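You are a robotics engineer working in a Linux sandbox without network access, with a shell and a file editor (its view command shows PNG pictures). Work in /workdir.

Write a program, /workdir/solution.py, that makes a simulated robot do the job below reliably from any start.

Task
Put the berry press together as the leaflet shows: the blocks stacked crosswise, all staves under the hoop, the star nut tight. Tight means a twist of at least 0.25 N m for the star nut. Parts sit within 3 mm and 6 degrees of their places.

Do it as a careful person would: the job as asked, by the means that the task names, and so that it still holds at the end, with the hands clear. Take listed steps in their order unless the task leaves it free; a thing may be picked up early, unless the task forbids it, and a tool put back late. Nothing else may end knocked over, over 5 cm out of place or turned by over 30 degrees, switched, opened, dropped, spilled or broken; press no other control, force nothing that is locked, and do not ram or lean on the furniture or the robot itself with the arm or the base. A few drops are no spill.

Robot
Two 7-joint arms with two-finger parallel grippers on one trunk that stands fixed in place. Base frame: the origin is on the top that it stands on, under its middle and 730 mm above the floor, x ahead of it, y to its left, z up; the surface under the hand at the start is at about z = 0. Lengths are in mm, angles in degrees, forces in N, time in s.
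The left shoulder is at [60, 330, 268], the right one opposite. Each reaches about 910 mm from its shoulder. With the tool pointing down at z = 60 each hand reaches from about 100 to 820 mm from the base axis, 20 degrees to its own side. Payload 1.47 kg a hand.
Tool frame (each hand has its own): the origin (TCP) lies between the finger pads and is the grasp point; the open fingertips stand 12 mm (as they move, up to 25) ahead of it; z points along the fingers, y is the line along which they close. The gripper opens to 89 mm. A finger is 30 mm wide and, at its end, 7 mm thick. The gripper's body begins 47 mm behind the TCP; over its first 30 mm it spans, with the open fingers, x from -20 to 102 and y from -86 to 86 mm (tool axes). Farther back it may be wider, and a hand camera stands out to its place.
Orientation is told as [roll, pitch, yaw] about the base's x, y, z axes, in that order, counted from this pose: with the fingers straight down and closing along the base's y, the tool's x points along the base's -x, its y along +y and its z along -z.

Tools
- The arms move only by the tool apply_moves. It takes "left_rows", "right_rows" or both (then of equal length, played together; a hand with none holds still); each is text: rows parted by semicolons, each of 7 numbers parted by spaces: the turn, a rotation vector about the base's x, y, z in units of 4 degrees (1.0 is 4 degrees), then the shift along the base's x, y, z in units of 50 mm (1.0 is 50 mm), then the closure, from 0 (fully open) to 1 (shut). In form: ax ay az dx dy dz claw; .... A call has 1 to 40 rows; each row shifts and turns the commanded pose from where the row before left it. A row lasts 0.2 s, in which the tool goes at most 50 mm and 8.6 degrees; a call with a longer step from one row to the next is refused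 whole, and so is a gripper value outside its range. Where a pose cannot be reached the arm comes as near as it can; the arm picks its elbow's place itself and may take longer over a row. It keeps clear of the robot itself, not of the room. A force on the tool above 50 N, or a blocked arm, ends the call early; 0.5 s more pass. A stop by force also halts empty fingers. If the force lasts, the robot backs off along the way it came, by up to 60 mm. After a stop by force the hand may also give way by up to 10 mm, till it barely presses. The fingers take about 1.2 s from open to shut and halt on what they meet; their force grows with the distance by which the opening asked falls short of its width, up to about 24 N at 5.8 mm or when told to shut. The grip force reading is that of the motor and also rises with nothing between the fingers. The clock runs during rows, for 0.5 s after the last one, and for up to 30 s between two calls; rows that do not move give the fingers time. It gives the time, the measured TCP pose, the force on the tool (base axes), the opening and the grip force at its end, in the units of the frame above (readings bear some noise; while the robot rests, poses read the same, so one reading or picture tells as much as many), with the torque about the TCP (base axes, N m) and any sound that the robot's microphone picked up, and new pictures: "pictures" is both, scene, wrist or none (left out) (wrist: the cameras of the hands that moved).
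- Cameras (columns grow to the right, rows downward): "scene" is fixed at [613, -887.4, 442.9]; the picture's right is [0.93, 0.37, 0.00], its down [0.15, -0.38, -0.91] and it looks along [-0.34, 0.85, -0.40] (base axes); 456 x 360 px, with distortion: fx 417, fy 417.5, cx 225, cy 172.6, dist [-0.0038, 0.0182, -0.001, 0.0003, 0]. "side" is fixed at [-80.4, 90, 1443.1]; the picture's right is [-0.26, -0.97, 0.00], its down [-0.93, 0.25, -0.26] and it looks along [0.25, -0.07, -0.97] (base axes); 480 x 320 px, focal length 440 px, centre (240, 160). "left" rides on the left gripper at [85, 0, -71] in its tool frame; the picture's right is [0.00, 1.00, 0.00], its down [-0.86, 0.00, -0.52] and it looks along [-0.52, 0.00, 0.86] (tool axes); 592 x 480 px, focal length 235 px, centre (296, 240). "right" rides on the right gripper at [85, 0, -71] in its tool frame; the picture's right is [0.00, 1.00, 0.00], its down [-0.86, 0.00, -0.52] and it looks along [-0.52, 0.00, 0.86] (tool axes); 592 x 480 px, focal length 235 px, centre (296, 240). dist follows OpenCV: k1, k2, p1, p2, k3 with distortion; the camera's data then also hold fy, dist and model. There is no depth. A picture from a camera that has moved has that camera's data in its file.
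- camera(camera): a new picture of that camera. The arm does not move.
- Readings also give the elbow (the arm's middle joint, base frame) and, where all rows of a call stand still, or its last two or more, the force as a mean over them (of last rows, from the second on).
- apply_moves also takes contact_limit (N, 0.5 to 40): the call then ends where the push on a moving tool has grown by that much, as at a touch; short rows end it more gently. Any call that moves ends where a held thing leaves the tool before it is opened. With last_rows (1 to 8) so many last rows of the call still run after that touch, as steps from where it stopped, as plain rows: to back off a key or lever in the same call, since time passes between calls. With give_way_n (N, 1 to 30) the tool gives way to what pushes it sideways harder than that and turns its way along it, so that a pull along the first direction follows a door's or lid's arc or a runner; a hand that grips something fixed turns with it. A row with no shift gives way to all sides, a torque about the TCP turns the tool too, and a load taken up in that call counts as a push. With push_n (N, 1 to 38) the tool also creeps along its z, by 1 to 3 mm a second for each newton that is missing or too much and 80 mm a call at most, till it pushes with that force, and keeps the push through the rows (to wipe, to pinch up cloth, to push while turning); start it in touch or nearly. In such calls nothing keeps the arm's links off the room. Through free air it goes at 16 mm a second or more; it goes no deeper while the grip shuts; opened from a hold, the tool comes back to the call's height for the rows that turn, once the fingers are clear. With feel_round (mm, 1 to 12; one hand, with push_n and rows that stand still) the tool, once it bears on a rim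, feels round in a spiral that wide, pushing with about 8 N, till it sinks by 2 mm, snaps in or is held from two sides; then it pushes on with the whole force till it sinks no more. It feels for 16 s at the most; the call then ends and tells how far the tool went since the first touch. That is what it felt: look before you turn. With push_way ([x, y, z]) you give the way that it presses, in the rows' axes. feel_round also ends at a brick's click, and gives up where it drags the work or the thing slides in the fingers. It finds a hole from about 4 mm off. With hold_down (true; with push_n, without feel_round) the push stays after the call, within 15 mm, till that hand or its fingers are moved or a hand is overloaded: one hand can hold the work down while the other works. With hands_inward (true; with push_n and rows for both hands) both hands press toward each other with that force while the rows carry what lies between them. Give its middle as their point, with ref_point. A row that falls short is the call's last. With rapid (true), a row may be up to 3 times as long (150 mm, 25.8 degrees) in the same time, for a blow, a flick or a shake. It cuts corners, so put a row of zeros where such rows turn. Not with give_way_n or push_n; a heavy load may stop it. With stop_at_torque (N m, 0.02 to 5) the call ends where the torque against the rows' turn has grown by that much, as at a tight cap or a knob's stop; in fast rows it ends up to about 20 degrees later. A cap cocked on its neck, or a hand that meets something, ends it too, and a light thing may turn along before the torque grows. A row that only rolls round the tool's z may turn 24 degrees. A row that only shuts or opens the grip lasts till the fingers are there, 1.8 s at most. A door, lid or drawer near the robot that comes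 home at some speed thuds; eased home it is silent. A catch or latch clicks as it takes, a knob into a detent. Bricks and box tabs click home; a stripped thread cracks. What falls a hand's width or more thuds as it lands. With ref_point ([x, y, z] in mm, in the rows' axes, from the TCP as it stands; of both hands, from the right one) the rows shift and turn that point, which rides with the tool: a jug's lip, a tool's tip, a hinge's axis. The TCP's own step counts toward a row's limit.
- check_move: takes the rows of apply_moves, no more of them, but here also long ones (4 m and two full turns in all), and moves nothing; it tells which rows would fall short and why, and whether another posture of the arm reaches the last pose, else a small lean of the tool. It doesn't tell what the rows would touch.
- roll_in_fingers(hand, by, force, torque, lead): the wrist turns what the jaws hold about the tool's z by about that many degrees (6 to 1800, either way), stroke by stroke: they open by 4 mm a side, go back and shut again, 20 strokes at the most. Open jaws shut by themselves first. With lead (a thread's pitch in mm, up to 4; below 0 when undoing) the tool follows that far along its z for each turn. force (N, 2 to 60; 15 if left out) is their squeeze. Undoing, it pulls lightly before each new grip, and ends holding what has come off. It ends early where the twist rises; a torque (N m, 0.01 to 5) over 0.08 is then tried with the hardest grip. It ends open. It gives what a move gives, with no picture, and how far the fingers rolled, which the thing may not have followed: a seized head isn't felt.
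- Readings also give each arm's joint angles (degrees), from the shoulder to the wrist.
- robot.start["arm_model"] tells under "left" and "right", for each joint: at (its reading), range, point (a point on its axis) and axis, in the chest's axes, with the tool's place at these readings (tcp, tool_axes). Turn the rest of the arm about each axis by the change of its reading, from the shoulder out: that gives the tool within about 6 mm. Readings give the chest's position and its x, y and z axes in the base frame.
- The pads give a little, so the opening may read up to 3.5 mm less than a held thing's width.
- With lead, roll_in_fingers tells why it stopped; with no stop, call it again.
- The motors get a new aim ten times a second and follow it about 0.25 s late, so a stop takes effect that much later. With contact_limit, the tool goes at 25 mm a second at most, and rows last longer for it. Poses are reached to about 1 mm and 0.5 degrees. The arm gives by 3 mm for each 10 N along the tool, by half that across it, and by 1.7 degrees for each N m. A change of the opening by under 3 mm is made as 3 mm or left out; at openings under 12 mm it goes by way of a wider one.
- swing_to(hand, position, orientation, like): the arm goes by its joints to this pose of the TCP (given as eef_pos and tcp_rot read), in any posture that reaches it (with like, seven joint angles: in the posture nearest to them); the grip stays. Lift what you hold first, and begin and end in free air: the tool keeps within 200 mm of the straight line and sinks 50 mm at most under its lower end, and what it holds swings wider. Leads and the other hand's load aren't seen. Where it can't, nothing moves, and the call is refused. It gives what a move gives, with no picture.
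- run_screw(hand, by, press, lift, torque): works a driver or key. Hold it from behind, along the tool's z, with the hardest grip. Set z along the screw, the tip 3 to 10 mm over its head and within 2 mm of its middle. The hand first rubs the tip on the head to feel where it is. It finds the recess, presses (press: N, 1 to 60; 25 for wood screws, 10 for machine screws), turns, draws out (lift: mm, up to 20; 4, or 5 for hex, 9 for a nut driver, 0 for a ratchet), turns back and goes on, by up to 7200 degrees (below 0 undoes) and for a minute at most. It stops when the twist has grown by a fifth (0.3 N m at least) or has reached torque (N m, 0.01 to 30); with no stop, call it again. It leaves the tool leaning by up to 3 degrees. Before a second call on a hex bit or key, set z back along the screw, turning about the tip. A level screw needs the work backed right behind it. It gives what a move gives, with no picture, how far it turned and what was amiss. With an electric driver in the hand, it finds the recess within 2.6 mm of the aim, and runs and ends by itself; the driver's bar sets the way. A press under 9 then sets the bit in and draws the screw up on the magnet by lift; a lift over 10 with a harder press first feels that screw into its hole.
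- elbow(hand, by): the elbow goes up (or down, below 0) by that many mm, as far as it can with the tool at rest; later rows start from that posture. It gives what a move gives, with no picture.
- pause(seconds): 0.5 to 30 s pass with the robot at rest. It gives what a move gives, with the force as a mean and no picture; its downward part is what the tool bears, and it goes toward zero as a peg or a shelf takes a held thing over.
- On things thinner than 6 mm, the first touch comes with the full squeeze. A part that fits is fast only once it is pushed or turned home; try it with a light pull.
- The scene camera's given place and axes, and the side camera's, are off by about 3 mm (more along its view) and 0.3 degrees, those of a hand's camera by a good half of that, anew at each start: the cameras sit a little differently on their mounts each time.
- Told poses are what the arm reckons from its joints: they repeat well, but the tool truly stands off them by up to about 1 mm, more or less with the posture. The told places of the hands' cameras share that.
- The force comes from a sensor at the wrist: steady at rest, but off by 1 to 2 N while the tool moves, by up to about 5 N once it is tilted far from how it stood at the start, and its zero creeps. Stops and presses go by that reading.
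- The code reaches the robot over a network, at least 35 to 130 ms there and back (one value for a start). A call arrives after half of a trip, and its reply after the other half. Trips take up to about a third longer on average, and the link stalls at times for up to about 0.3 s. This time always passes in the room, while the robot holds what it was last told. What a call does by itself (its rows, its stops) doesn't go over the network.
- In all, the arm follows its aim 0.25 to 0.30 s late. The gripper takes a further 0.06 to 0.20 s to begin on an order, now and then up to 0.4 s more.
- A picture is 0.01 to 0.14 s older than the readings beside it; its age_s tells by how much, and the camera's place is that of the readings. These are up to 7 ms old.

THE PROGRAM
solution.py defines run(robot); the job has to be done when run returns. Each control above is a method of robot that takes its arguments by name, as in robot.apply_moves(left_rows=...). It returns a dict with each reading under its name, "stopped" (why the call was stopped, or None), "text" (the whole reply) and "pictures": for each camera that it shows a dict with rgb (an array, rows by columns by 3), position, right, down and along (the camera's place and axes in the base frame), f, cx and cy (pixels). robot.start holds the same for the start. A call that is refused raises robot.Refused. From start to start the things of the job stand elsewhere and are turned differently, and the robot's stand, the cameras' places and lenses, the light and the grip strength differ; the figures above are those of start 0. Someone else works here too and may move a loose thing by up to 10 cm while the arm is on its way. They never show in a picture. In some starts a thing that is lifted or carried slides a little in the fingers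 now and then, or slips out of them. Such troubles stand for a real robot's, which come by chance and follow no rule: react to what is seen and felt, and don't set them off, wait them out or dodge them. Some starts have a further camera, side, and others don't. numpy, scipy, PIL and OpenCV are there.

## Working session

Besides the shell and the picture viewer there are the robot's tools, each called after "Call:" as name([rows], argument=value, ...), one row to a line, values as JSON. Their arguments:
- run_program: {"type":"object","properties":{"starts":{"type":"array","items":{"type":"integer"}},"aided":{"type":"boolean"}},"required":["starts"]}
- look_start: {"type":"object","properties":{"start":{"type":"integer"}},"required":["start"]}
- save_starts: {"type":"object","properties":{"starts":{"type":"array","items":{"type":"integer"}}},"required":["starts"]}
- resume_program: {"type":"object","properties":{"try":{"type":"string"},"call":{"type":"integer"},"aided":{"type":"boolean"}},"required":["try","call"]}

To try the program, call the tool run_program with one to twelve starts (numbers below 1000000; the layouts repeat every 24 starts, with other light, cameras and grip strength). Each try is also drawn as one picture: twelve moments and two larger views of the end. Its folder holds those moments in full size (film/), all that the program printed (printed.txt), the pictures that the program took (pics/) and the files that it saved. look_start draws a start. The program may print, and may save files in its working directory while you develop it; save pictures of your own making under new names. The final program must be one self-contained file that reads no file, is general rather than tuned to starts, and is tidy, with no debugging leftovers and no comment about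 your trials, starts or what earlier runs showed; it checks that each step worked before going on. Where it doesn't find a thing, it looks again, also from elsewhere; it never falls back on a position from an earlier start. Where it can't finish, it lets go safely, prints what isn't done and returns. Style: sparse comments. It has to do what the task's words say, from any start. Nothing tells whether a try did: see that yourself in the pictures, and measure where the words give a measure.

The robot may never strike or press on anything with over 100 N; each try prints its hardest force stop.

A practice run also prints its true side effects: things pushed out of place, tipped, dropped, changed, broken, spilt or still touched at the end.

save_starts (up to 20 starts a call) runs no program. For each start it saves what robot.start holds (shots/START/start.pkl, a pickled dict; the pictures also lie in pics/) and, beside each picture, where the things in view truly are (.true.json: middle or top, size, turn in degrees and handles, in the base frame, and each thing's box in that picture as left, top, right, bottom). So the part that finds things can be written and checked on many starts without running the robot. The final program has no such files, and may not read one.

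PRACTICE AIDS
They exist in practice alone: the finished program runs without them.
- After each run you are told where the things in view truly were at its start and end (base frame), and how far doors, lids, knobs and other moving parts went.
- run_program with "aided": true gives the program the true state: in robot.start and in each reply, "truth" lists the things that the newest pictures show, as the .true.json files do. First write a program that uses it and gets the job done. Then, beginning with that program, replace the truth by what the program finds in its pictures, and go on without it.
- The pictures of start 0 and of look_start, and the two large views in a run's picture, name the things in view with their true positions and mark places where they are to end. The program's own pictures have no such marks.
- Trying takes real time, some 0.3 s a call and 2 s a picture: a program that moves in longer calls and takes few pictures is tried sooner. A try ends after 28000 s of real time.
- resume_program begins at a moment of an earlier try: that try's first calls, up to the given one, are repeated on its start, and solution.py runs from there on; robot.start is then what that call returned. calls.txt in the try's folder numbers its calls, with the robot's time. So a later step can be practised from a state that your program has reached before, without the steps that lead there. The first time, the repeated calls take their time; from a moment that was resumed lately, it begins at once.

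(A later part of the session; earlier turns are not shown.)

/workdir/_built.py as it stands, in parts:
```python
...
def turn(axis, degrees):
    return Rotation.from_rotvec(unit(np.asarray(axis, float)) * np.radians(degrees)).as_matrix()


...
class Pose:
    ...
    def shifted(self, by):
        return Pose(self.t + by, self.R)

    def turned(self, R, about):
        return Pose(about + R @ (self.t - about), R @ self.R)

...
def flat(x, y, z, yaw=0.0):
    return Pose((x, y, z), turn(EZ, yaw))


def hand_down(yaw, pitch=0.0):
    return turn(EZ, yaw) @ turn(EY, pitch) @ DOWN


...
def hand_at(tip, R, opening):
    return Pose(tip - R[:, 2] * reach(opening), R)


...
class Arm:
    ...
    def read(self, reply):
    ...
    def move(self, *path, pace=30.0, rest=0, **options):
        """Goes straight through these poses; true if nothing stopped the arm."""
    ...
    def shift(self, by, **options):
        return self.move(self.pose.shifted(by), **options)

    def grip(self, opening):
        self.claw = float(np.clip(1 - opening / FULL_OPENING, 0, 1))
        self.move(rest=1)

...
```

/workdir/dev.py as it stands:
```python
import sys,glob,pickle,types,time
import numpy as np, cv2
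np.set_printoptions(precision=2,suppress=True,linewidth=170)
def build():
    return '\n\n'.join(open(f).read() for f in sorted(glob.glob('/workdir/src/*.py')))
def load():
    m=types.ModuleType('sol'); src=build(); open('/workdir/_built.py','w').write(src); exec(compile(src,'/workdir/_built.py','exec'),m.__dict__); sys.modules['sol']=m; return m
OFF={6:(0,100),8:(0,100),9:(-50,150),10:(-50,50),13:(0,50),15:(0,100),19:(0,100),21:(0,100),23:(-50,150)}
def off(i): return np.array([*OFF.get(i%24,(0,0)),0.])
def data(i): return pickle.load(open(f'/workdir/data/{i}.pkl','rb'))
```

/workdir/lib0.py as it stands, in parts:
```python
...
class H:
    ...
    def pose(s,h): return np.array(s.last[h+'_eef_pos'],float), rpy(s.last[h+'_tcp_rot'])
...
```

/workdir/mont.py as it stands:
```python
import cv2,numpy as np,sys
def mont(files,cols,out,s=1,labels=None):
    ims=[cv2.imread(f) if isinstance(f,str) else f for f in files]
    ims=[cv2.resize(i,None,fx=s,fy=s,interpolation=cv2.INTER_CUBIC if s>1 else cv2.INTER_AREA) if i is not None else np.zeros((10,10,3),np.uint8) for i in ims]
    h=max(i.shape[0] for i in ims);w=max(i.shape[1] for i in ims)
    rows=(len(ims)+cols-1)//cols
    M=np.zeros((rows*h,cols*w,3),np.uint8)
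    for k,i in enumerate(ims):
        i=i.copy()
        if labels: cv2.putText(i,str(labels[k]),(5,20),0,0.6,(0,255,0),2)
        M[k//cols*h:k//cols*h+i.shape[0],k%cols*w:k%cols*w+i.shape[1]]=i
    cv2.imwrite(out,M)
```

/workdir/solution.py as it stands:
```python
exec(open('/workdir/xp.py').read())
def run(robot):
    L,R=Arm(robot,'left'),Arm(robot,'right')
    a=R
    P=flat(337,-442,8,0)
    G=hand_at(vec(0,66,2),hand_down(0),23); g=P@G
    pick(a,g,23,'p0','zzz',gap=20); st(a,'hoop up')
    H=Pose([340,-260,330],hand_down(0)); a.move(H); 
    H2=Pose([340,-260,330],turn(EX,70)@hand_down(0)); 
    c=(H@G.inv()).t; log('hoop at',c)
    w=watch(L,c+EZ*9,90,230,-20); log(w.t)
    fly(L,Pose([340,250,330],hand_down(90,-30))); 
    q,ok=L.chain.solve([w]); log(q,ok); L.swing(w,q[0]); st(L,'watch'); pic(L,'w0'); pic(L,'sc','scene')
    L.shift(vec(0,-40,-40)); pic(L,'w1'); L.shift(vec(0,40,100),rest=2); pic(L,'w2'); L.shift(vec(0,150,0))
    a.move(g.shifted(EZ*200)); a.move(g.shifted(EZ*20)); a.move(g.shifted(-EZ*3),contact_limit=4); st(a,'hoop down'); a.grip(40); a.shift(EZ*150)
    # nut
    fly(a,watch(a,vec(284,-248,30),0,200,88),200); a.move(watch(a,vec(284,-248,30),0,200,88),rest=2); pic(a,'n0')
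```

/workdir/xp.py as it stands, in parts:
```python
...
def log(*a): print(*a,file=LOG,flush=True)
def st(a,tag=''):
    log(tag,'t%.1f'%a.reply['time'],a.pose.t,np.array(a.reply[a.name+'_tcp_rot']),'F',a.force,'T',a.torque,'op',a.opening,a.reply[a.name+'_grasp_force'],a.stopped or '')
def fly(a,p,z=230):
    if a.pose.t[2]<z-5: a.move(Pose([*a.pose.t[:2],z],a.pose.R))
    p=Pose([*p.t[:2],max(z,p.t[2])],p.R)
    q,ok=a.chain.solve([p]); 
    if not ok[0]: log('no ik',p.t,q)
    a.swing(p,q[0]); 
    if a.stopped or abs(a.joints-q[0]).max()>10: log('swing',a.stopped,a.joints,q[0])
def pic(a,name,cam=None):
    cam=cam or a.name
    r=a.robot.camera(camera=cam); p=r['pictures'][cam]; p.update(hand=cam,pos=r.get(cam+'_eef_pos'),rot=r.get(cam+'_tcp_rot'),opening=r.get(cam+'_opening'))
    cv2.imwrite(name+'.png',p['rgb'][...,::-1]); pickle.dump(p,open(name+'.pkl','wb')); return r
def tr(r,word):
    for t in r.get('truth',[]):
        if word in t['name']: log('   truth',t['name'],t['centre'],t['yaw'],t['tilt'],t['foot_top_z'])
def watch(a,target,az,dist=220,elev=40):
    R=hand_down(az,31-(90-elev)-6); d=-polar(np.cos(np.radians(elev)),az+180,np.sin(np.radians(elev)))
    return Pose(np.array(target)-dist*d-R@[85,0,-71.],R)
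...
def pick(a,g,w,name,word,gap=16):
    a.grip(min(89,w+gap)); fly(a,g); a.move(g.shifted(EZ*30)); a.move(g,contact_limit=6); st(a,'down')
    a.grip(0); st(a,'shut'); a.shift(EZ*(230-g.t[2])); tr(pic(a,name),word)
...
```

```bash
cd /workdir; cat runs/016_start0/log.txt; tail -1 runs/016_start0/calls.txt;  python -c "
from mont import mont
n='p0 w0 w1 w2 sc n0'.split()
mont(['runs/016_start0/%s.png'%k for k in n],3,'v/a.png',1,n)"
```

```text
down t225.3 [ 336.7 -375.9   42.6] [0.1 0.  0. ] F [-0.3 -0.2  1.4] T [0.05 0.01 0.01] op 43.3 0.3 stopped in row 2 (right hand): the force on the tool changed by as much as was asked; the commanded pose now lies on the row's line, as far along as the tool got
shut t226.8 [ 336.5 -375.8   42.5] [0.1 0.  0.1] F [0.1 0.  0.1] T [ 0.    0.03 -0.01] op 0.0 19.6 
hoop up t228.8 [ 336.7 -375.9  238.1] [ 0.1 -0.1  0. ] F [ 0.  -0.1 -0.1] T [ 0.01  0.02 -0.01] op 0.0 19.0 
hoop at [ 340.   -326.    303.06]
[ 340.   -463.99  311.88]
[[  88.59  100.62    5.17    3.6  -153.53  146.77  160.99]] [False]
147 235.9 s swing_to[ WARN:0@0.012] global loadsave.cpp:275 findDecoder imread_('runs/016_start0/w0.png'): can't open/read file: check file path/integrity
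[ WARN:0@0.012] global loadsave.cpp:275 findDecoder imread_('runs/016_start0/w1.png'): can't open/read file: check file path/integrity
[ WARN:0@0.012] global loadsave.cpp:275 findDecoder imread_('runs/016_start0/w2.png'): can't open/read file: check file path/integrity
[ WARN:0@0.012] global loadsave.cpp:275 findDecoder imread_('runs/016_start0/sc.png'): can't open/read file: check file path/integrity
[ WARN:0@0.012] global loadsave.cpp:275 findDecoder imread_('runs/016_start0/n0.png'): can't open/read file: check file path/integrity
```

View /workdir/v/a.png

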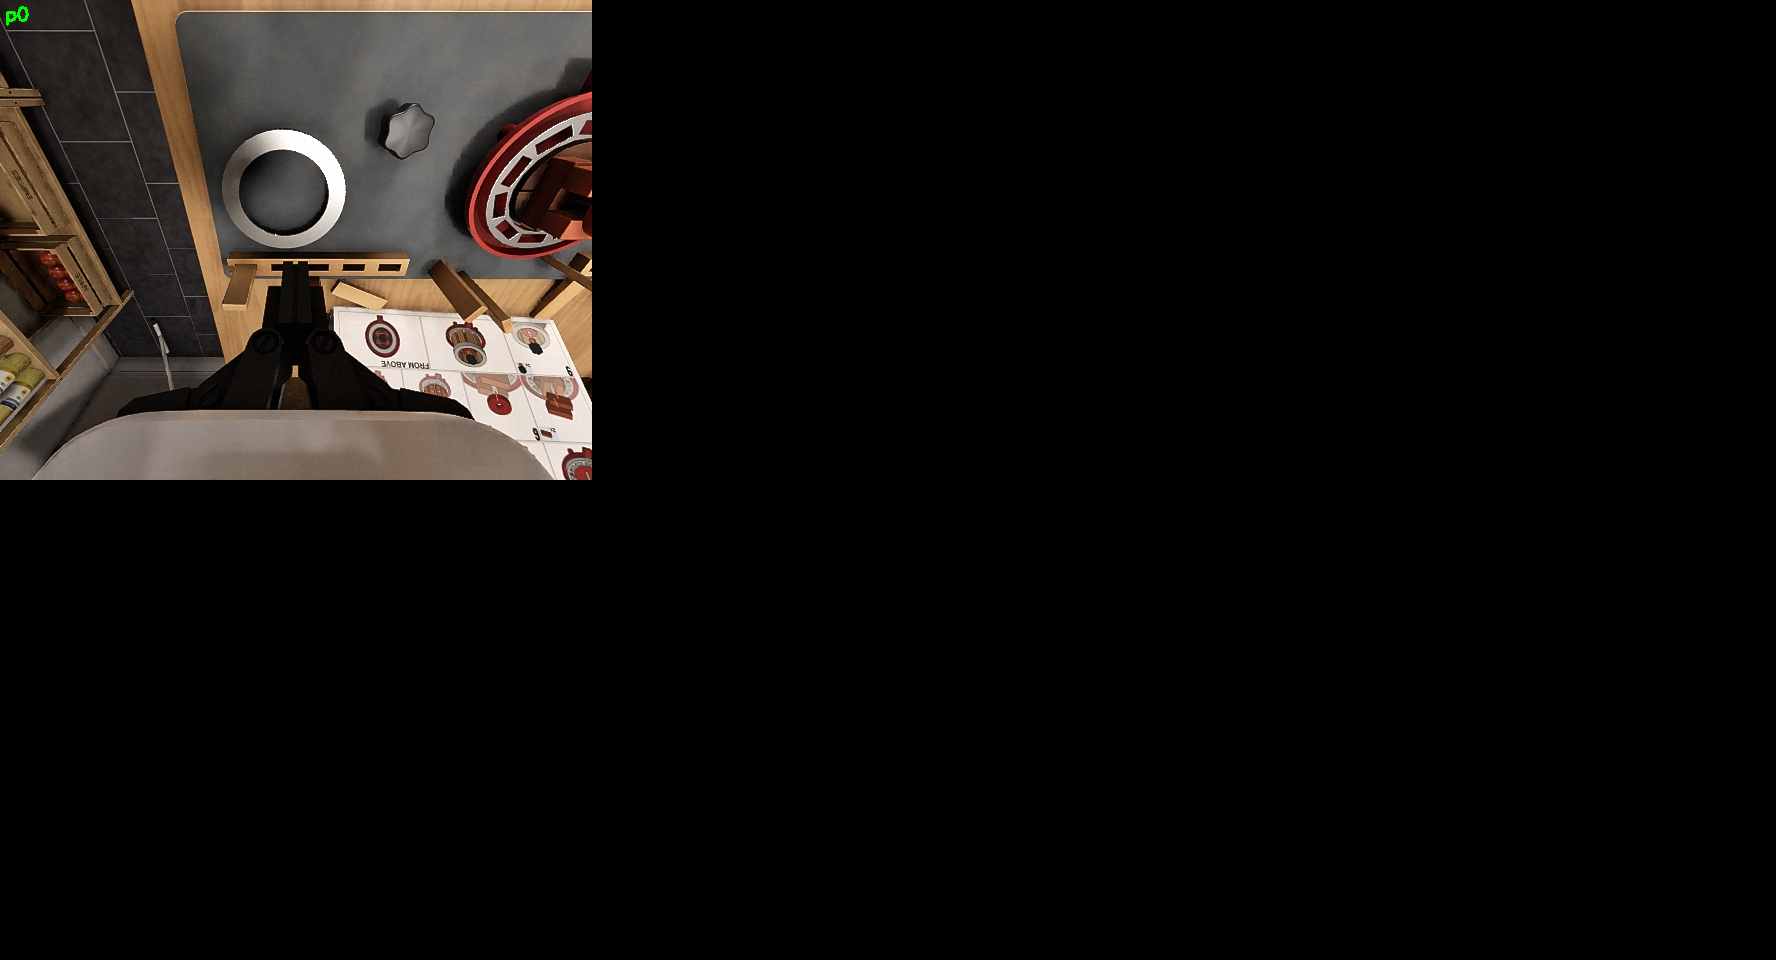

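```bash
cd /workdir; sed -i 's/flat(337,-442,8,0)/flat(350,-391,8,0)/; s/watch(L,c+EZ\*9,90,230,-20)/watch(L,c+EZ*9,-90,230,-15)/; s/hand_down(90,-30)/hand_down(-90,-40)/; s/284,-248,30/279,-264,30/g' solution.py
```

```text
(no output)
```

Call:
resume_program(try="014_start0", call=138, aided=true)

```text
start 0: the program ran to its end; ended at 260 s after 26 calls; force stops 0; side effects: none; picture: runs/017_start0/film.png
truly, at the start (base frame, mm): round strainer middle [360.0, 110.0, 18.0], turned -90.0 degrees; half pressing plate middle [391.0, 260.0, 16.0], turned -90.0 degrees; half pressing plate middle [287.0, 314.0, 16.0], turned -15.0 degrees; press block middle [190.0, 344.0, 21.0], turned 106.0 degrees; press block middle [154.0, 72.0, 18.0], turned -163.0 degrees; press block middle [152.0, -274.0, 18.0], turned -5.0 degrees; press block middle [158.0, -414.0, 18.0], turned 37.0 degrees; red thrust disc middle [377.0, -260.0, 13.0], turned 7.0 degrees; basket stave middle [553.0, 81.0, 10.0], turned -94.0 degrees; basket stave middle [466.0, 19.0, 58.0], turned -119.0 degrees; basket stave middle [537.0, 248.0, 50.0], turned 159.0 degrees; basket stave middle [542.0, 160.0, 50.0], turned 17.0 degrees; basket stave middle [434.0, 364.0, 50.0], turned 122.0 degrees; basket stave middle [504.0, -102.0, 58.0], turned 34.0 degrees; basket stave middle [482.0, -152.0, 58.0], turned -26.0 degrees; basket stave middle [548.0, -265.0, 6.0], turned -26.0 degrees
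truly, at the end (base frame, mm): round strainer middle [340.0, -74.0, 46.0], turned -98.0 degrees; half pressing plate middle [366.0, -74.0, 48.0], turned -89.0 degrees; half pressing plate middle [314.0, -73.0, 48.0], turned 91.0 degrees; press block middle [339.0, -51.0, 69.0], turned 180.0 degrees; press block middle [340.0, -100.0, 69.0], turned -180.0 degrees; press block middle [362.0, -75.0, 95.0], turned 90.0 degrees; press block middle [317.0, -75.0, 95.0], turned -90.0 degrees; red thrust disc middle [341.0, -75.0, 113.0], turned 7.0 degrees; basket stave middle [553.0, 81.0, 10.0], turned -94.0 degrees; basket stave middle [466.0, 19.0, 58.0], turned -119.0 degrees; basket stave middle [537.0, 248.0, 50.0], turned 159.0 degrees; basket stave middle [542.0, 160.0, 50.0], turned 17.0 degrees; basket stave middle [434.0, 364.0, 50.0], turned 122.0 degrees; basket stave middle [504.0, -102.0, 58.0], turned 34.0 degrees; basket stave middle [482.0, -152.0, 58.0], turned -26.0 degrees; basket stave middle [548.0, -265.0, 6.0], turned -26.0 degrees
```

```bash
cd /workdir; cat runs/017_start0/log.txt; tail -1 runs/017_start0/calls.txt;  python -c "
from mont import mont
n='p0 w0 w1 w2 sc n0'.split()
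mont(['runs/017_start0/%s.png'%k for k in n],3,'v/a.png',1,n)"
```

```text
no ik [ 350. -325.  230.] [[  14.91  -37.32  -11.83  148.63   -7.69   68.29 -171.  ]]
down t231.4 [ 349.7 -325.2   35.1] [0.1 0.  0.1] F [ 0.1 -0.2  0.1] T [ 0.02  0.03 -0.01] op 43.3 0.0 
shut t232.8 [ 349.9 -325.3   35.3] [ 0.4 -0.1 -0.3] F [ 0.7 -0.6  0. ] T [ 0.19  0.02 -0.01] op 22.0 24.1 
hoop up t234.8 [ 348.9 -325.2  229.9] [ 0.3  0.  -0.2] F [ 0.   0.  -2.6] T [ 0.17  0.01 -0.01] op 22.0 24.0 
hoop at [ 340.   -326.    303.06]
[ 340.   -188.52  323.91]
[[-116.55 -112.     23.83  124.98   37.82  -91.    -18.08]] [False]
watch t242.4 [ 339.5 -188.6  323.5] [  1.4 -80.1 -91.3] F [ 0.4 -0.7  0.3] T [ 0.08  0.01 -0.06] op 82.1 0.0 
hoop down t253.0 [ 350.3 -324.6   35.2] [-0.1 -0.1  0. ] F [ 0.   0.  -2.6] T [0.17 0.02 0.  ] op 22.0 24.0 stopped in row 1 (right hand): the force on the tool changed by as much as was asked; the commanded pose now lies on the row's line, as far along as the tool got
164 259.7 s camera
```

View /workdir/v/a.png

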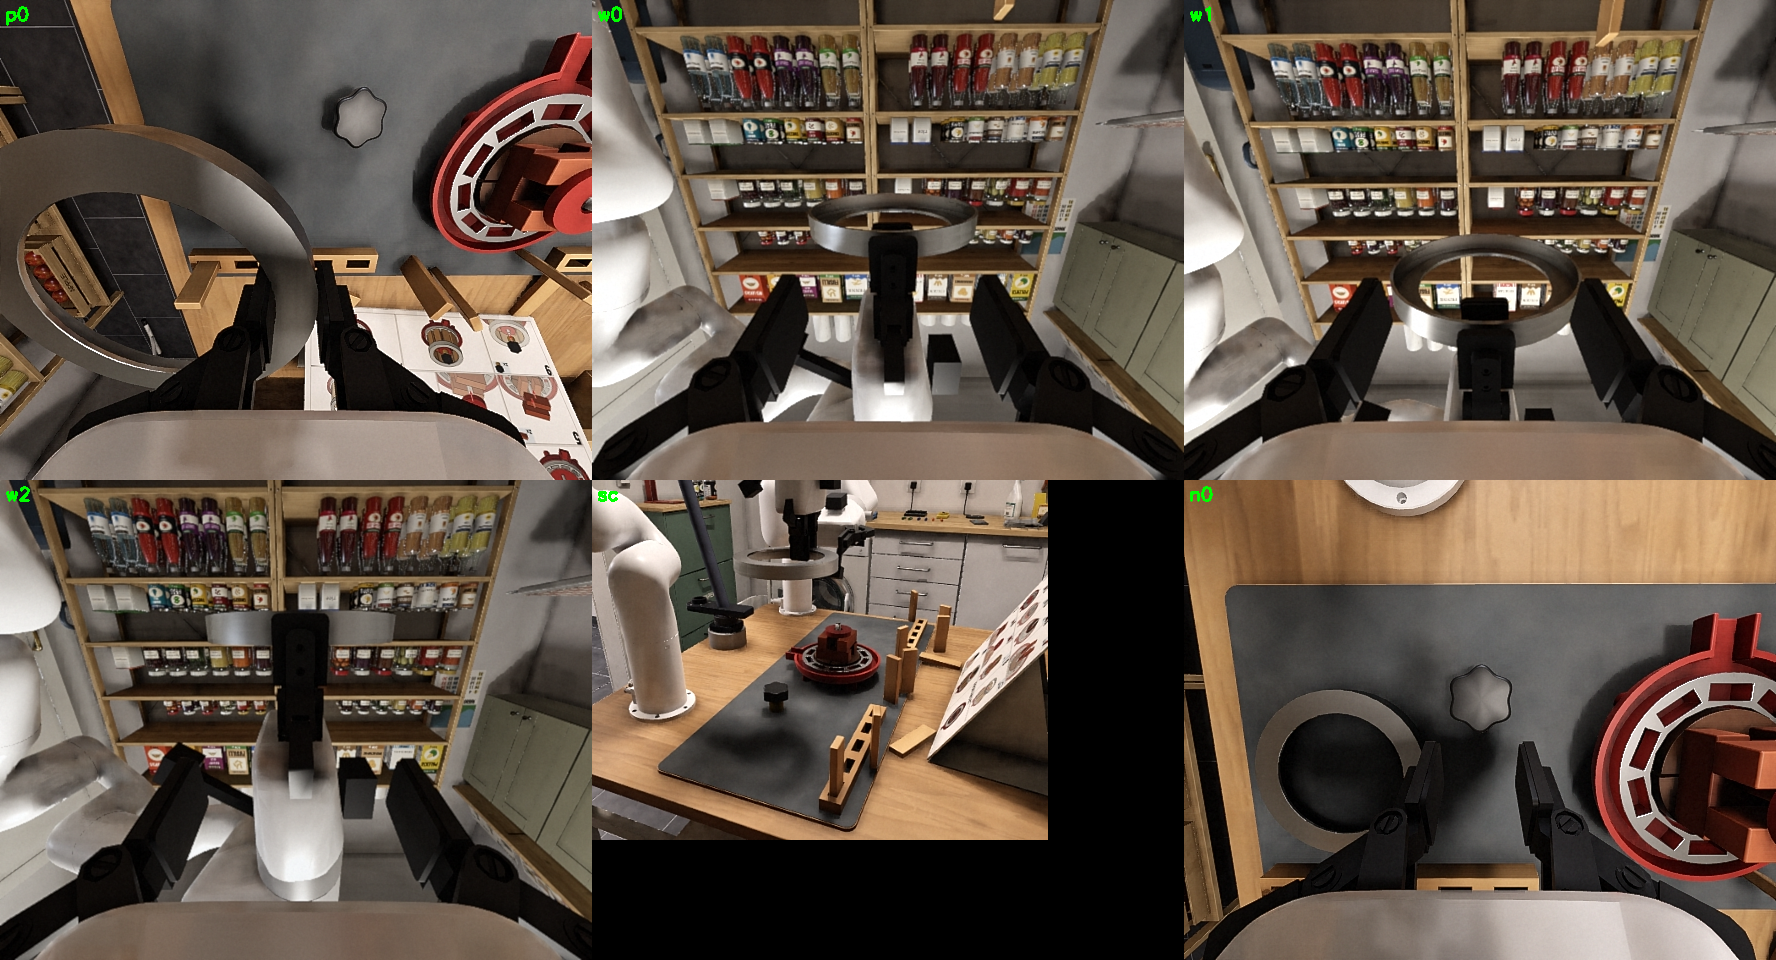

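```bash
cd /workdir; python -c "
from mont import mont
import cv2
a=cv2.imread('runs/017_start0/w0.png')[180:270,200:400];b=cv2.imread('runs/017_start0/w1.png')[222:352,200:400];c=cv2.imread('runs/017_start0/w2.png')[120:180,200:400]
import numpy as np
im=np.vstack([a,b,c]); im=(255*(im/255.)**.6).astype(np.uint8)
cv2.imwrite('v/a.png',cv2.resize(im,None,fx=5,fy=5,interpolation=cv2.INTER_CUBIC))"
```

```text
(no output)
```

View /workdir/v/a.png

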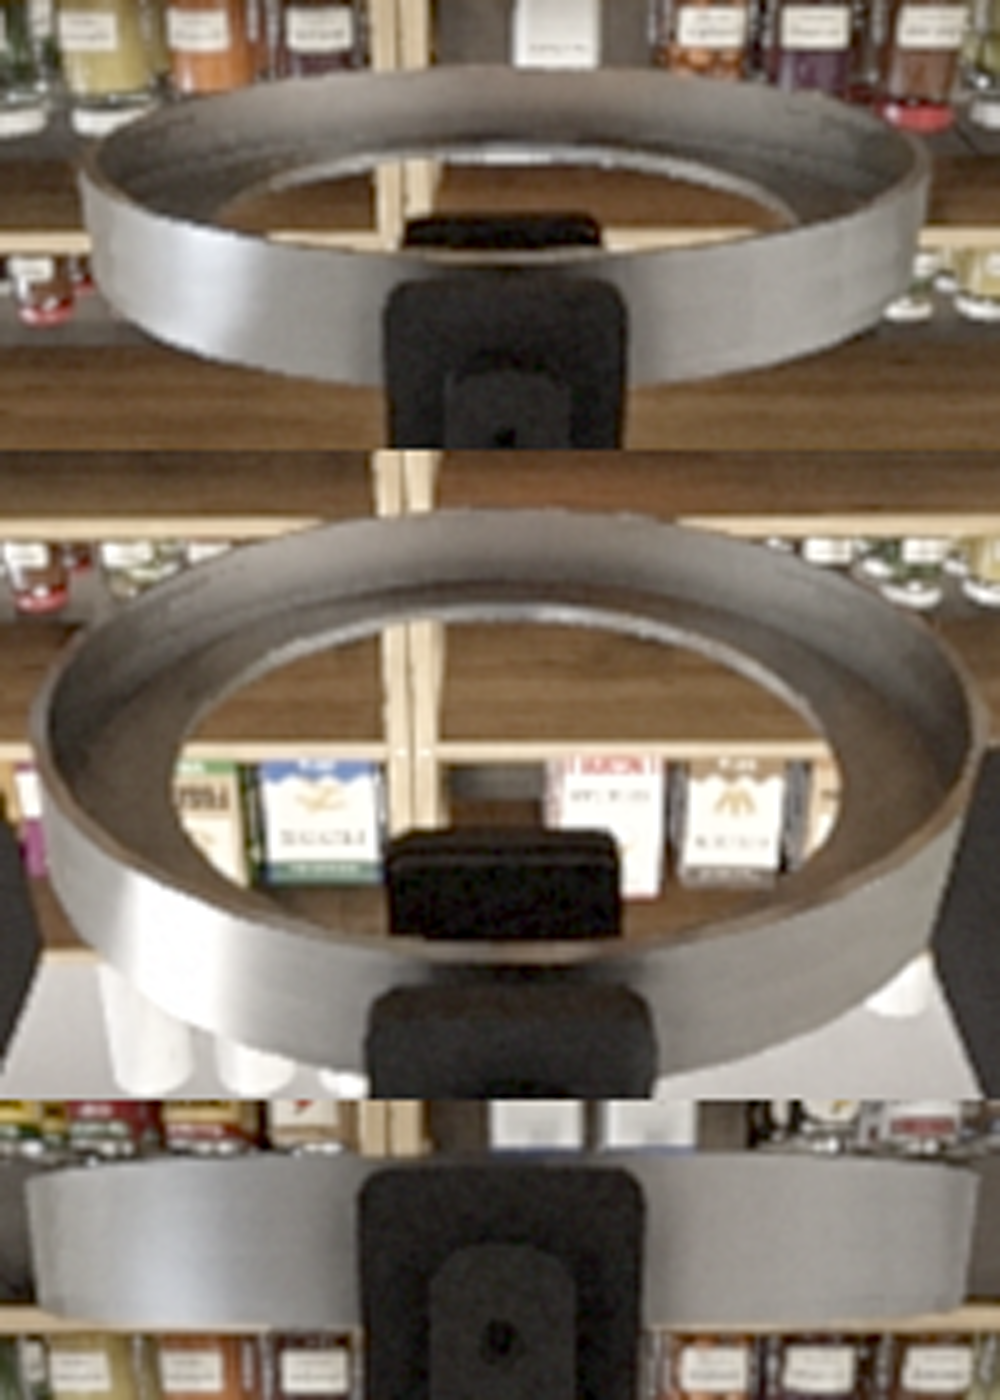

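```bash
cd /workdir
python - <<'EOF'
import pickle,numpy as np
p=pickle.load(open('runs/017_start0/n0.pkl','rb'))
d=(1482-1184-295.5)/235.3*np.array(p['right'])+(698-480-239.5)/235.3*np.array(p['down'])+np.array(p['along'])
print(np.array(p['position'])+d*(55-p['position'][2])/d[2])
EOF
cat > solution.py <<'EOF'
exec(open('/workdir/xp.py').read())
def run(robot):
    L,R=Arm(robot,'left'),Arm(robot,'right')
    a=R
    G=hand_at(vec(0,0,47-18),hand_down(0),45); g=flat(277.8,-262.5,8)@G; p=flat(340,-75,132)@G
    pick(a,g,45,'p0','zzz',gap=25); st(a,'up')
    fly(a,p); a.move(p.shifted(EZ*12),rest=2); pic(a,'q0')
    w=watch(L,C+EZ*130,-90,200,5); fly(L,Pose([340,250,330],hand_down(-90,-40))); L.move(w.shifted(EZ*100),w); pic(L,'w0')
    a.move(p.shifted(-EZ*14),contact_limit=4,pace=3); st(a,'touch'); log('bottom at',a.pose.t[2]-G.t[2]); pic(L,'w1')
    for k in range(6):
        r=a.read(robot.roll_in_fingers(hand='right',by=540,force=20,torque=0.4,lead=2)); st(a,'roll'); log([ (k,v) for k,v in r.items() if not k.startswith(('left','right_j','chest','text','pict','truth','right_e','right_t','right_w','right_f'))]); 
        pic(L,'w%d'%(k+2))
    log(r['text'])
EOF
```

```text
[ 280.57781443 -263.29562891   55.        ]
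```

Call:
resume_program(try="014_start0", call=138, aided=true)

```text
start 0: the program ran to its end; ended at 283 s after 27 calls; force stops 0; side effects: none; picture: runs/018_start0/film.png
truly, at the start (base frame, mm): round strainer middle [360.0, 110.0, 18.0], turned -90.0 degrees; half pressing plate middle [391.0, 260.0, 16.0], turned -90.0 degrees; half pressing plate middle [287.0, 314.0, 16.0], turned -15.0 degrees; press block middle [190.0, 344.0, 21.0], turned 106.0 degrees; press block middle [154.0, 72.0, 18.0], turned -163.0 degrees; press block middle [152.0, -274.0, 18.0], turned -5.0 degrees; press block middle [158.0, -414.0, 18.0], turned 37.0 degrees; red thrust disc middle [377.0, -260.0, 13.0], turned 7.0 degrees; basket stave middle [553.0, 81.0, 10.0], turned -94.0 degrees; basket stave middle [466.0, 19.0, 58.0], turned -119.0 degrees; basket stave middle [537.0, 248.0, 50.0], turned 159.0 degrees; basket stave middle [542.0, 160.0, 50.0], turned 17.0 degrees; basket stave middle [434.0, 364.0, 50.0], turned 122.0 degrees; basket stave middle [504.0, -102.0, 58.0], turned 34.0 degrees; basket stave middle [482.0, -152.0, 58.0], turned -26.0 degrees; basket stave middle [548.0, -265.0, 6.0], turned -26.0 degrees
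truly, at the end (base frame, mm): round strainer middle [340.0, -74.0, 46.0], turned -98.0 degrees; half pressing plate middle [366.0, -74.0, 48.0], turned -89.0 degrees; half pressing plate middle [314.0, -73.0, 48.0], turned 91.0 degrees; press block middle [339.0, -51.0, 69.0], turned 180.0 degrees; press block middle [340.0, -100.0, 69.0], turned -180.0 degrees; press block middle [362.0, -75.0, 95.0], turned 90.0 degrees; press block middle [317.0, -75.0, 95.0], turned -90.0 degrees; red thrust disc middle [341.0, -75.0, 113.0], turned 7.0 degrees; basket stave middle [553.0, 81.0, 10.0], turned -94.0 degrees; basket stave middle [466.0, 19.0, 58.0], turned -119.0 degrees; basket stave middle [537.0, 248.0, 50.0], turned 159.0 degrees; basket stave middle [542.0, 160.0, 50.0], turned 17.0 degrees; basket stave middle [434.0, 364.0, 50.0], turned 122.0 degrees; basket stave middle [504.0, -102.0, 58.0], turned 34.0 degrees; basket stave middle [482.0, -152.0, 58.0], turned -26.0 degrees; basket stave middle [548.0, -265.0, 6.0], turned -26.0 degrees
```

```bash
cd /workdir; cat runs/018_start0/log.txt; python -c "
from mont import mont
import cv2
n='q0 w0 w1 w2 w3 w4 w5 w7'.split()
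mont([cv2.imread('runs/018_start0/%s.png'%k)[120:340,196:396] for k in n],4,'v/a.png',2,n)"
```

```text
down t230.6 [ 277.8 -262.5   60.8] [-0.1  0.  -0.1] F [-0.1  0.  -0.2] T [ 0.01 -0.01  0.  ] op 69.9 0.0 
shut t232.6 [ 277.7 -262.7   60.6] [0.3 0.1 0.3] F [ 0.  -0.2  0.2] T [ 0.03  0.02 -0.01] op 43.3 23.8 
up t234.4 [ 277.5 -263.   229.7] [0.3 0.2 0.3] F [ 0.1  0.  -1. ] T [0.01 0.04 0.  ] op 43.3 23.5 
touch t247.8 [340.4 -73.8 185.5] [ 0.  -0.1 -0.3] F [0.3 0.2 0.4] T [0.02 0.02 0.  ] op 43.3 23.7 stopped in row 6 (right hand): the force on the tool changed by as much as was asked; the commanded pose now lies on the row's line, as far along as the tool got
bottom at 133.18255444978632
roll t271.9 [341.2 -74.  182.6] [   0.1    0.2 -130.1] F [0.1 0.  0.1] T [ 0.    0.02 -0.01] op 0.0 18.3 the grip shut on nothing
[('stopped', 'the grip shut on nothing'), ('time', 271.9), ('right_mean force', [0.1, 0.04, 0.1]), ('right_opening', 0.0), ('right_grasp_force', 18.3), ('fingers rolled', 310.0), ('strokes', 2)]
roll t274.1 [341.2 -74.  182.6] [   0.1    0.2 -130.1] F [0.2 0.  0. ] T [ 0.    0.04 -0.01] op 0.0 18.6 the jaws are shut, and hold nothing
[('stopped', 'the jaws are shut, and hold nothing'), ('time', 274.1), ('right_mean force', [0.13, 0.04, 0.1]), ('right_opening', 0.0), ('right_grasp_force', 18.6), ('fingers rolled', 0.0), ('strokes', 0)]
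roll t276.4 [341.2 -74.  182.6] [   0.1    0.2 -130.1] F [ 0.2 -0.1  0.1] T [ 0.01  0.03 -0.01] op 0.0 18.1 the jaws are shut, and hold nothing
[('stopped', 'the jaws are shut, and hold nothing'), ('time', 276.4), ('right_mean force', [0.13, 0.03, 0.12]), ('right_opening', 0.0), ('right_grasp_force', 18.1), ('fingers rolled', 0.0), ('strokes', 0)]
roll t278.6 [341.2 -74.  182.6] [   0.1    0.2 -130.1] F [0.2 0.  0.2] T [ 0.    0.03 -0.01] op 0.0 18.1 the jaws are shut, and hold nothing
[('stopped', 'the jaws are shut, and hold nothing'), ('time', 278.6), ('right_mean force', [0.14, 0.03, 0.11]), ('right_opening', 0.0), ('right_grasp_force', 18.1), ('fingers rolled', 0.0), ('strokes', 0)]
roll t280.9 [341.2 -74.1 182.6] [   0.1    0.2 -130.1] F [0.3 0.  0. ] T [ 0.    0.05 -0.01] op 0.0 18.9 the jaws are shut, and hold nothing
[('stopped', 'the jaws are shut, and hold nothing'), ('time', 280.9), ('right_mean force', [0.14, 0.03, 0.11]), ('right_opening', 0.0), ('right_grasp_force', 18.9), ('fingers rolled', 0.0), ('strokes', 0)]
roll t283.2 [341.2 -74.1 182.6] [   0.1    0.2 -130.1] F [0.2 0.  0.1] T [-0.01  0.03 -0.01] op 0.0 18.0 the jaws are shut, and hold nothing
[('stopped', 'the jaws are shut, and hold nothing'), ('time', 283.2), ('right_mean force', [0.14, 0.04, 0.1]), ('right_opening', 0.0), ('right_grasp_force', 18.0), ('fingers rolled', 0.0), ('strokes', 0)]
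time: 283.2
left_eef_pos: [341.3, 20.5, 186.6]
left_tcp_rot: [-0.4, -60.0, -89.4]
left_wrist_force: [0.0, -0.5, 0.1]
left_mean force: [0.04, -0.46, 0.1]
left_ft_torque: [0.07, -0.01, 0.0]
left_opening: 88.9
left_grasp_force: 0.1
left_joint angles: [7.6, -16.2, 19.7, 154.9, 91.4, 54.9, 48.6]
left_elbow: [24.0, 317.0, 562.9]
right_eef_pos: [341.2, -74.1, 182.6]
right_tcp_rot: [0.1, 0.2, -130.1]
right_wrist_force: [0.2, 0.0, 0.1]
right_mean force: [0.14, 0.04, 0.1]
right_ft_torque: [-0.01, 0.03, -0.01]
right_opening: 0.0
right_grasp_force: 18.0
right_joint angles: [26.3, -14.7, 15.4, 139.7, 4.7, 54.3, -11.4]
right_elbow: [31.1, -329.0, 564.1]
chest position: [-0.2, -0.2, 268.0]
chest axes: [[1.0, 0.0, 0.0], [0.0, 1.0, 0.0], [0.0, 0.0, 1.0]]
fingers rolled: 0.0
strokes: 0
stopped: the jaws are shut, and hold nothing
```

View /workdir/v/a.png

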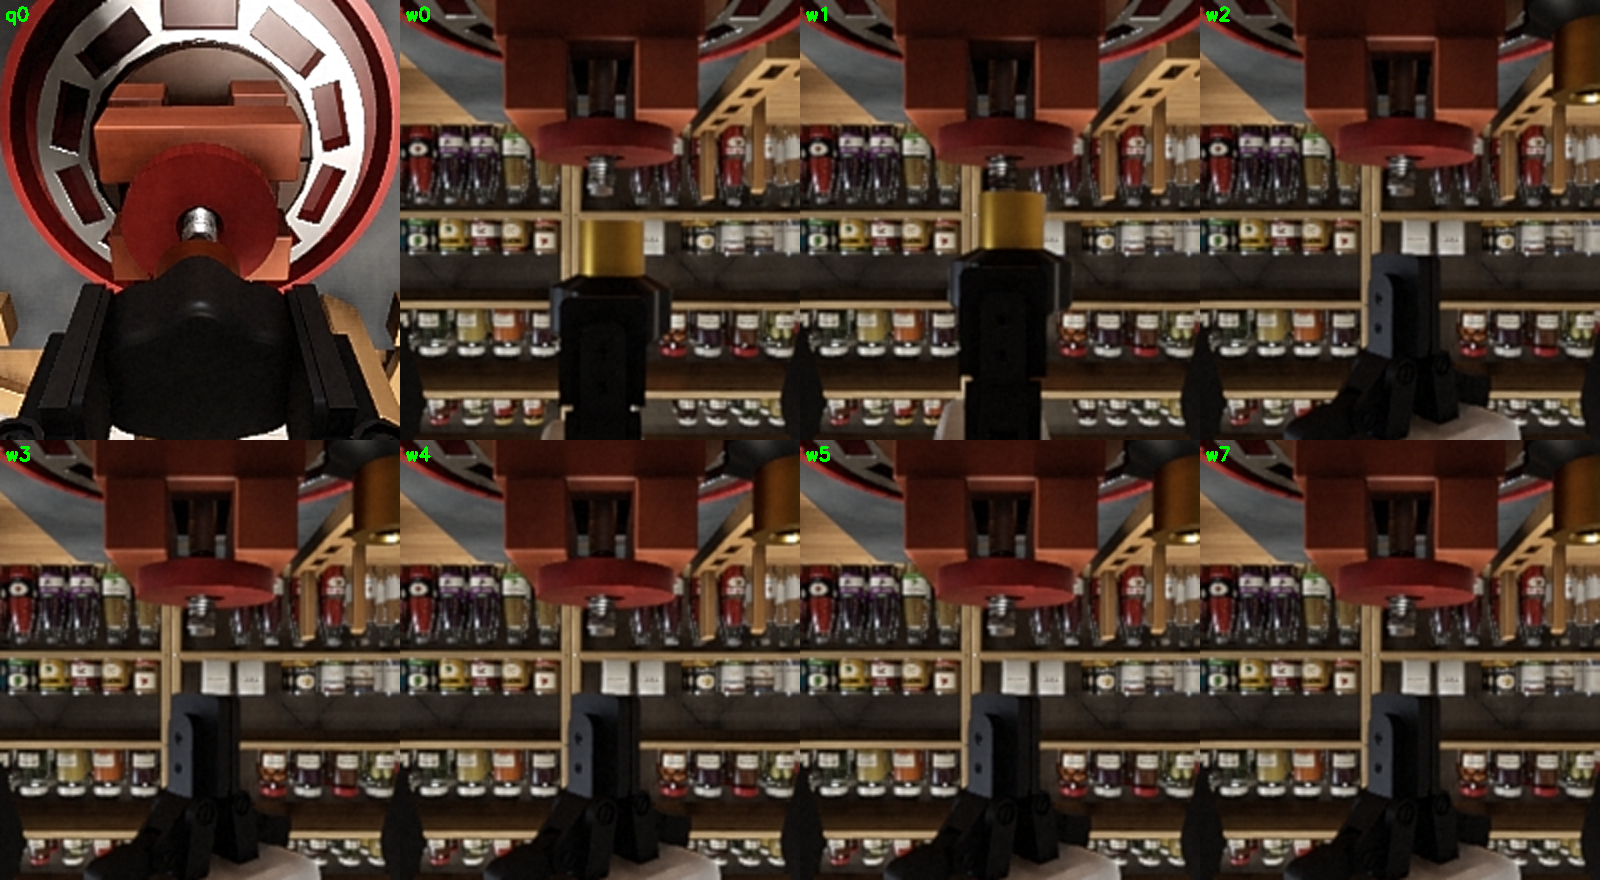

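```bash
cd /workdir; cat > solution.py <<'EOF'
exec(open('/workdir/xp.py').read())
def run(robot):
    L,R=Arm(robot,'left'),Arm(robot,'right')
    a=R
    G=hand_at(vec(0,0,47-15),hand_down(0),45); g=flat(280.8,-263.3,8)@G; p=flat(340,-75,133,150)@G
    pick(a,g,45,'p0','zzz',gap=25); st(a,'up')
    p=flat(340,-75,133,0)@G
    fly(a,p); a.move(p.shifted(EZ*12),rest=2); pic(a,'q0'); log(a.joints)
    w=watch(L,C+EZ*130,-90,200,5); fly(L,Pose([340,250,330],hand_down(-90,-40))); L.move(w.shifted(EZ*100),w); pic(L,'w0')
    for d in ((4,0),(3,0),(2,0),(-4,0),(-3,0),(-2,0),(0,3),(0,-3),(0,2),(0,-2),(1,0),(-1,0),(0,0)):
        q=p.shifted(vec(*d,0)); a.move(q.shifted(EZ*4),rest=1)
        a.move(q.shifted(-EZ*14),contact_limit=4,pace=3); log(d,a.pose.t-p.t,a.force,a.torque,a.stopped and 'STOP')
        if d!=(0,0): a.shift(EZ*(p.t[2]+4-a.pose.t[2])); log('   up',a.force,a.stopped)
    pic(L,'w1')
    for k in range(4):
        a.move(a.pose.turned(turn(EZ,-40),a.pose.t),push_n=4,stop_at_torque=.3); st(a,'turn'); log(a.pose.t[2]-p.t[2],a.joints[6])
    pic(L,'w2')
    a.shift(EZ*3,contact_limit=4,pace=1); st(a,'pull'); log(a.pose.t[2]-p.t[2])
EOF
```

```text
(no output)
```

Call:
resume_program(try="014_start0", call=138, aided=true)

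```text
start 0: the program ran to its end; ended at 294 s after 58 calls; force stops 0; side effects: press nut is still touched; picture: runs/019_start0/film.png
truly, at the start (base frame, mm): round strainer middle [360.0, 110.0, 18.0], turned -90.0 degrees; half pressing plate middle [391.0, 260.0, 16.0], turned -90.0 degrees; half pressing plate middle [287.0, 314.0, 16.0], turned -15.0 degrees; press block middle [190.0, 344.0, 21.0], turned 106.0 degrees; press block middle [154.0, 72.0, 18.0], turned -163.0 degrees; press block middle [152.0, -274.0, 18.0], turned -5.0 degrees; press block middle [158.0, -414.0, 18.0], turned 37.0 degrees; red thrust disc middle [377.0, -260.0, 13.0], turned 7.0 degrees; basket stave middle [553.0, 81.0, 10.0], turned -94.0 degrees; basket stave middle [466.0, 19.0, 58.0], turned -119.0 degrees; basket stave middle [537.0, 248.0, 50.0], turned 159.0 degrees; basket stave middle [542.0, 160.0, 50.0], turned 17.0 degrees; basket stave middle [434.0, 364.0, 50.0], turned 122.0 degrees; basket stave middle [504.0, -102.0, 58.0], turned 34.0 degrees; basket stave middle [482.0, -152.0, 58.0], turned -26.0 degrees; basket stave middle [548.0, -265.0, 6.0], turned -26.0 degrees
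truly, at the end (base frame, mm): round strainer middle [340.0, -74.0, 46.0], turned -98.0 degrees; half pressing plate middle [366.0, -74.0, 48.0], turned -89.0 degrees; half pressing plate middle [313.0, -74.0, 48.0], turned 90.0 degrees; press block middle [339.0, -52.0, 69.0], turned 180.0 degrees; press block middle [340.0, -100.0, 69.0], turned -180.0 degrees; press block middle [362.0, -75.0, 95.0], turned 90.0 degrees; press block middle [317.0, -76.0, 95.0], turned -90.0 degrees; red thrust disc middle [341.0, -75.0, 113.0], turned 7.0 degrees; basket stave middle [553.0, 81.0, 10.0], turned -94.0 degrees; basket stave middle [466.0, 19.0, 58.0], turned -119.0 degrees; basket stave middle [537.0, 248.0, 50.0], turned 159.0 degrees; basket stave middle [542.0, 160.0, 50.0], turned 17.0 degrees; basket stave middle [434.0, 364.0, 50.0], turned 122.0 degrees; basket stave middle [504.0, -102.0, 58.0], turned 34.0 degrees; basket stave middle [482.0, -152.0, 58.0], turned -26.0 degrees; basket stave middle [548.0, -265.0, 6.0], turned -26.0 degrees
```

```bash
cd /workdir; cut -c1-200 runs/019_start0/log.txt; tail -1 runs/019_start0/calls.txt; python -c "
from mont import mont
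import cv2
n='q0 w0 w1 w2'.split()
mont([cv2.imread('runs/019_start0/%s.png'%k)[120:340,196:396] for k in n],4,'v/a.png',2,n)"
```

```text
down t230.6 [ 280.4 -263.2   63.5] [-0.1  0.   0.3] F [-0.2  0.  -0.1] T [ 0.   -0.01  0.  ] op 69.9 0.0 
shut t232.6 [ 280.8 -263.4   63.9] [0.3 0.1 0.4] F [ 0.2 -0.8  0.3] T [-0.01  0.01 -0.01] op 43.3 23.8 
up t234.4 [ 281.  -263.7  230.5] [0.4 0.1 0.3] F [ 0.1  0.  -1. ] T [ 0.01  0.04 -0.01] op 43.3 23.5 
[  41.8  -15.7    0.5  138.     0.1   57.8 -137.7]
(4, 0) [4.9  0.8  0.68] [-0.2 -0.4  0.1] [ 0.04  0.04 -0.01] STOP
   up [ 0.3  0.  -1. ] None
(3, 0) [3.1  0.8  0.48] [-0.1 -0.4  0.3] [-0.01  0.06  0.  ] STOP
   up [ 0.1 -0.1 -1.1] None
(2, 0) [ 1.4   0.2  -1.12] [-1.  -0.3 -0.2] [ 0.    0.05 -0.01] STOP
   up [ 0.   0.1 -1.1] None
(-4, 0) [-4.1   0.    0.18] [ 0.2  0.1 -0.9] [-0.03  0.02  0.  ] STOP
   up [ 0.   0.2 -1. ] None
(-3, 0) [-1.9  -0.1  -1.82] [1.1 0.  0.3] [ 0.13 -0.25 -0.01] STOP
   up [ 0.1  0.  -0.9] None
(-2, 0) [-1.6   0.   -1.62] [-0.4  0.2 -0.4] [-0.04 -0.04  0.  ] STOP
   up [ 0.1  0.1 -1.2] None
(0, 3) [0.8  3.8  0.38] [0.  0.  0.2] [-0.01  0.03  0.  ] STOP
   up [ 0.2  0.1 -1.1] None
(0, -3) [ 0.   -2.7   0.58] [0.3 0.  0.2] [0.02 0.04 0.  ] STOP
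   up [ 0.1 -0.1 -1.2] None
(0, 2) [ 0.5   1.6  -1.12] [ 0.2 -0.9 -0.2] [-0.07  0.07 -0.01] STOP
   up [ 0.   0.  -1.2] None
(0, -2) [ 0.1  -1.4  -0.92] [ 0.3  0.6 -0.2] [ 0.02  0.06 -0.01] STOP
   up [ 0.2  0.1 -1.1] None
(1, 0) [ 0.8   0.4  -1.72] [-0.5 -0.2  0.2] [ 0.    0.06 -0.01] STOP
   up [ 0.3 -0.1 -1. ] None
(-1, 0) [-0.9   0.5  -4.22] [0.4 0.2 0.7] [ 0.01  0.03 -0.01] STOP
   up [ 0.5 -0.1 -1.2] None
(0, 0) [-0.3   0.1  -2.22] [-1.  -0.3 -1.1] [-0.03  0.12 -0.01] STOP
turn t288.1 [339.6 -74.1 184.1] [  0.    0.2 -40.1] F [-0.6  0.1  2.5] T [-0.04  0.07  0.03] op 43.3 23.7 
-4.217445550213682 -98.9
turn t289.8 [340.2 -73.9 183.8] [  0.    0.3 -80.3] F [1.2 4.  1.4] T [-0.04  0.07  0.04] op 43.3 23.6 
-4.517445550213665 -60.0
turn t291.4 [340.9 -73.8 183.8] [  -0.1    0.3 -120.3] F [1.8 0.6 3.8] T [-0.06  0.11  0.04] op 43.3 22.9 
-4.517445550213665 -21.2
turn t293.0 [341.2 -74.5 183.5] [  -0.1    0.3 -160.3] F [1.8 0.5 3.8] T [-0.04  0.08  0.03] op 43.3 23.6 
-4.817445550213677 17.6
pull t294.2 [341.2 -74.5 183.5] [  -0.1    0.4 -160.5] F [ 3.5  2.2 -0.3] T [-0.04  0.03  0.03] op 43.3 23.8 stopped in row 2 (right hand): the force on the tool changed by as much as was asked; the c
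-4.817445550213677
196 294.2 s apply_moves
```

View /workdir/v/a.png

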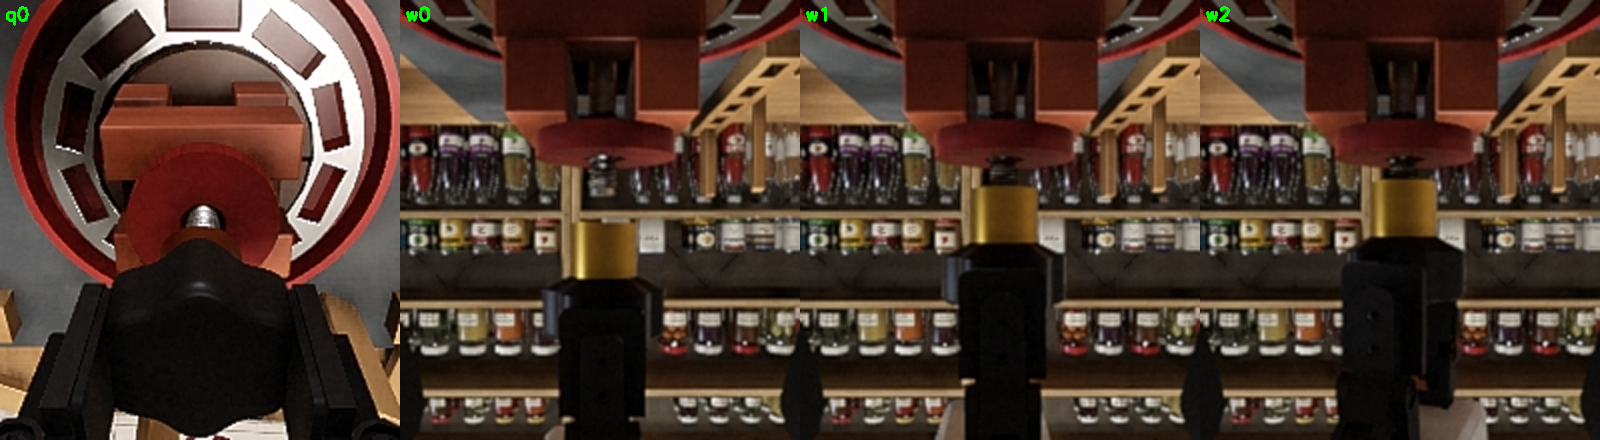

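```bash
cd /workdir
cat > solution.py <<'EOF'
exec(open('/workdir/xp.py').read())
def run(robot):
    L,R=Arm(robot,'left'),Arm(robot,'right')
    a=R; a.claw=1
    for k in range(5):
        r=a.read(robot.roll_in_fingers(hand='right',by=900,force=20,torque=0.5,lead=1.5)); st(a,'roll'); log([ (k,v) for k,v in r.items() if not k.startswith(('left','right_j','chest','text','pict','truth','right_e','right_t','right_w','right_f'))]); 
        tr(pic(L,'w%d'%(k)),'disc')
    a.grip(0); st(a,'shut')
    for k in range(4):
        a.move(a.pose.turned(turn(EZ,-8),a.pose.t),pace=4,stop_at_torque=.5); st(a,'turn')
    pic(L,'w5')
EOF
```

```text
(no output)
```

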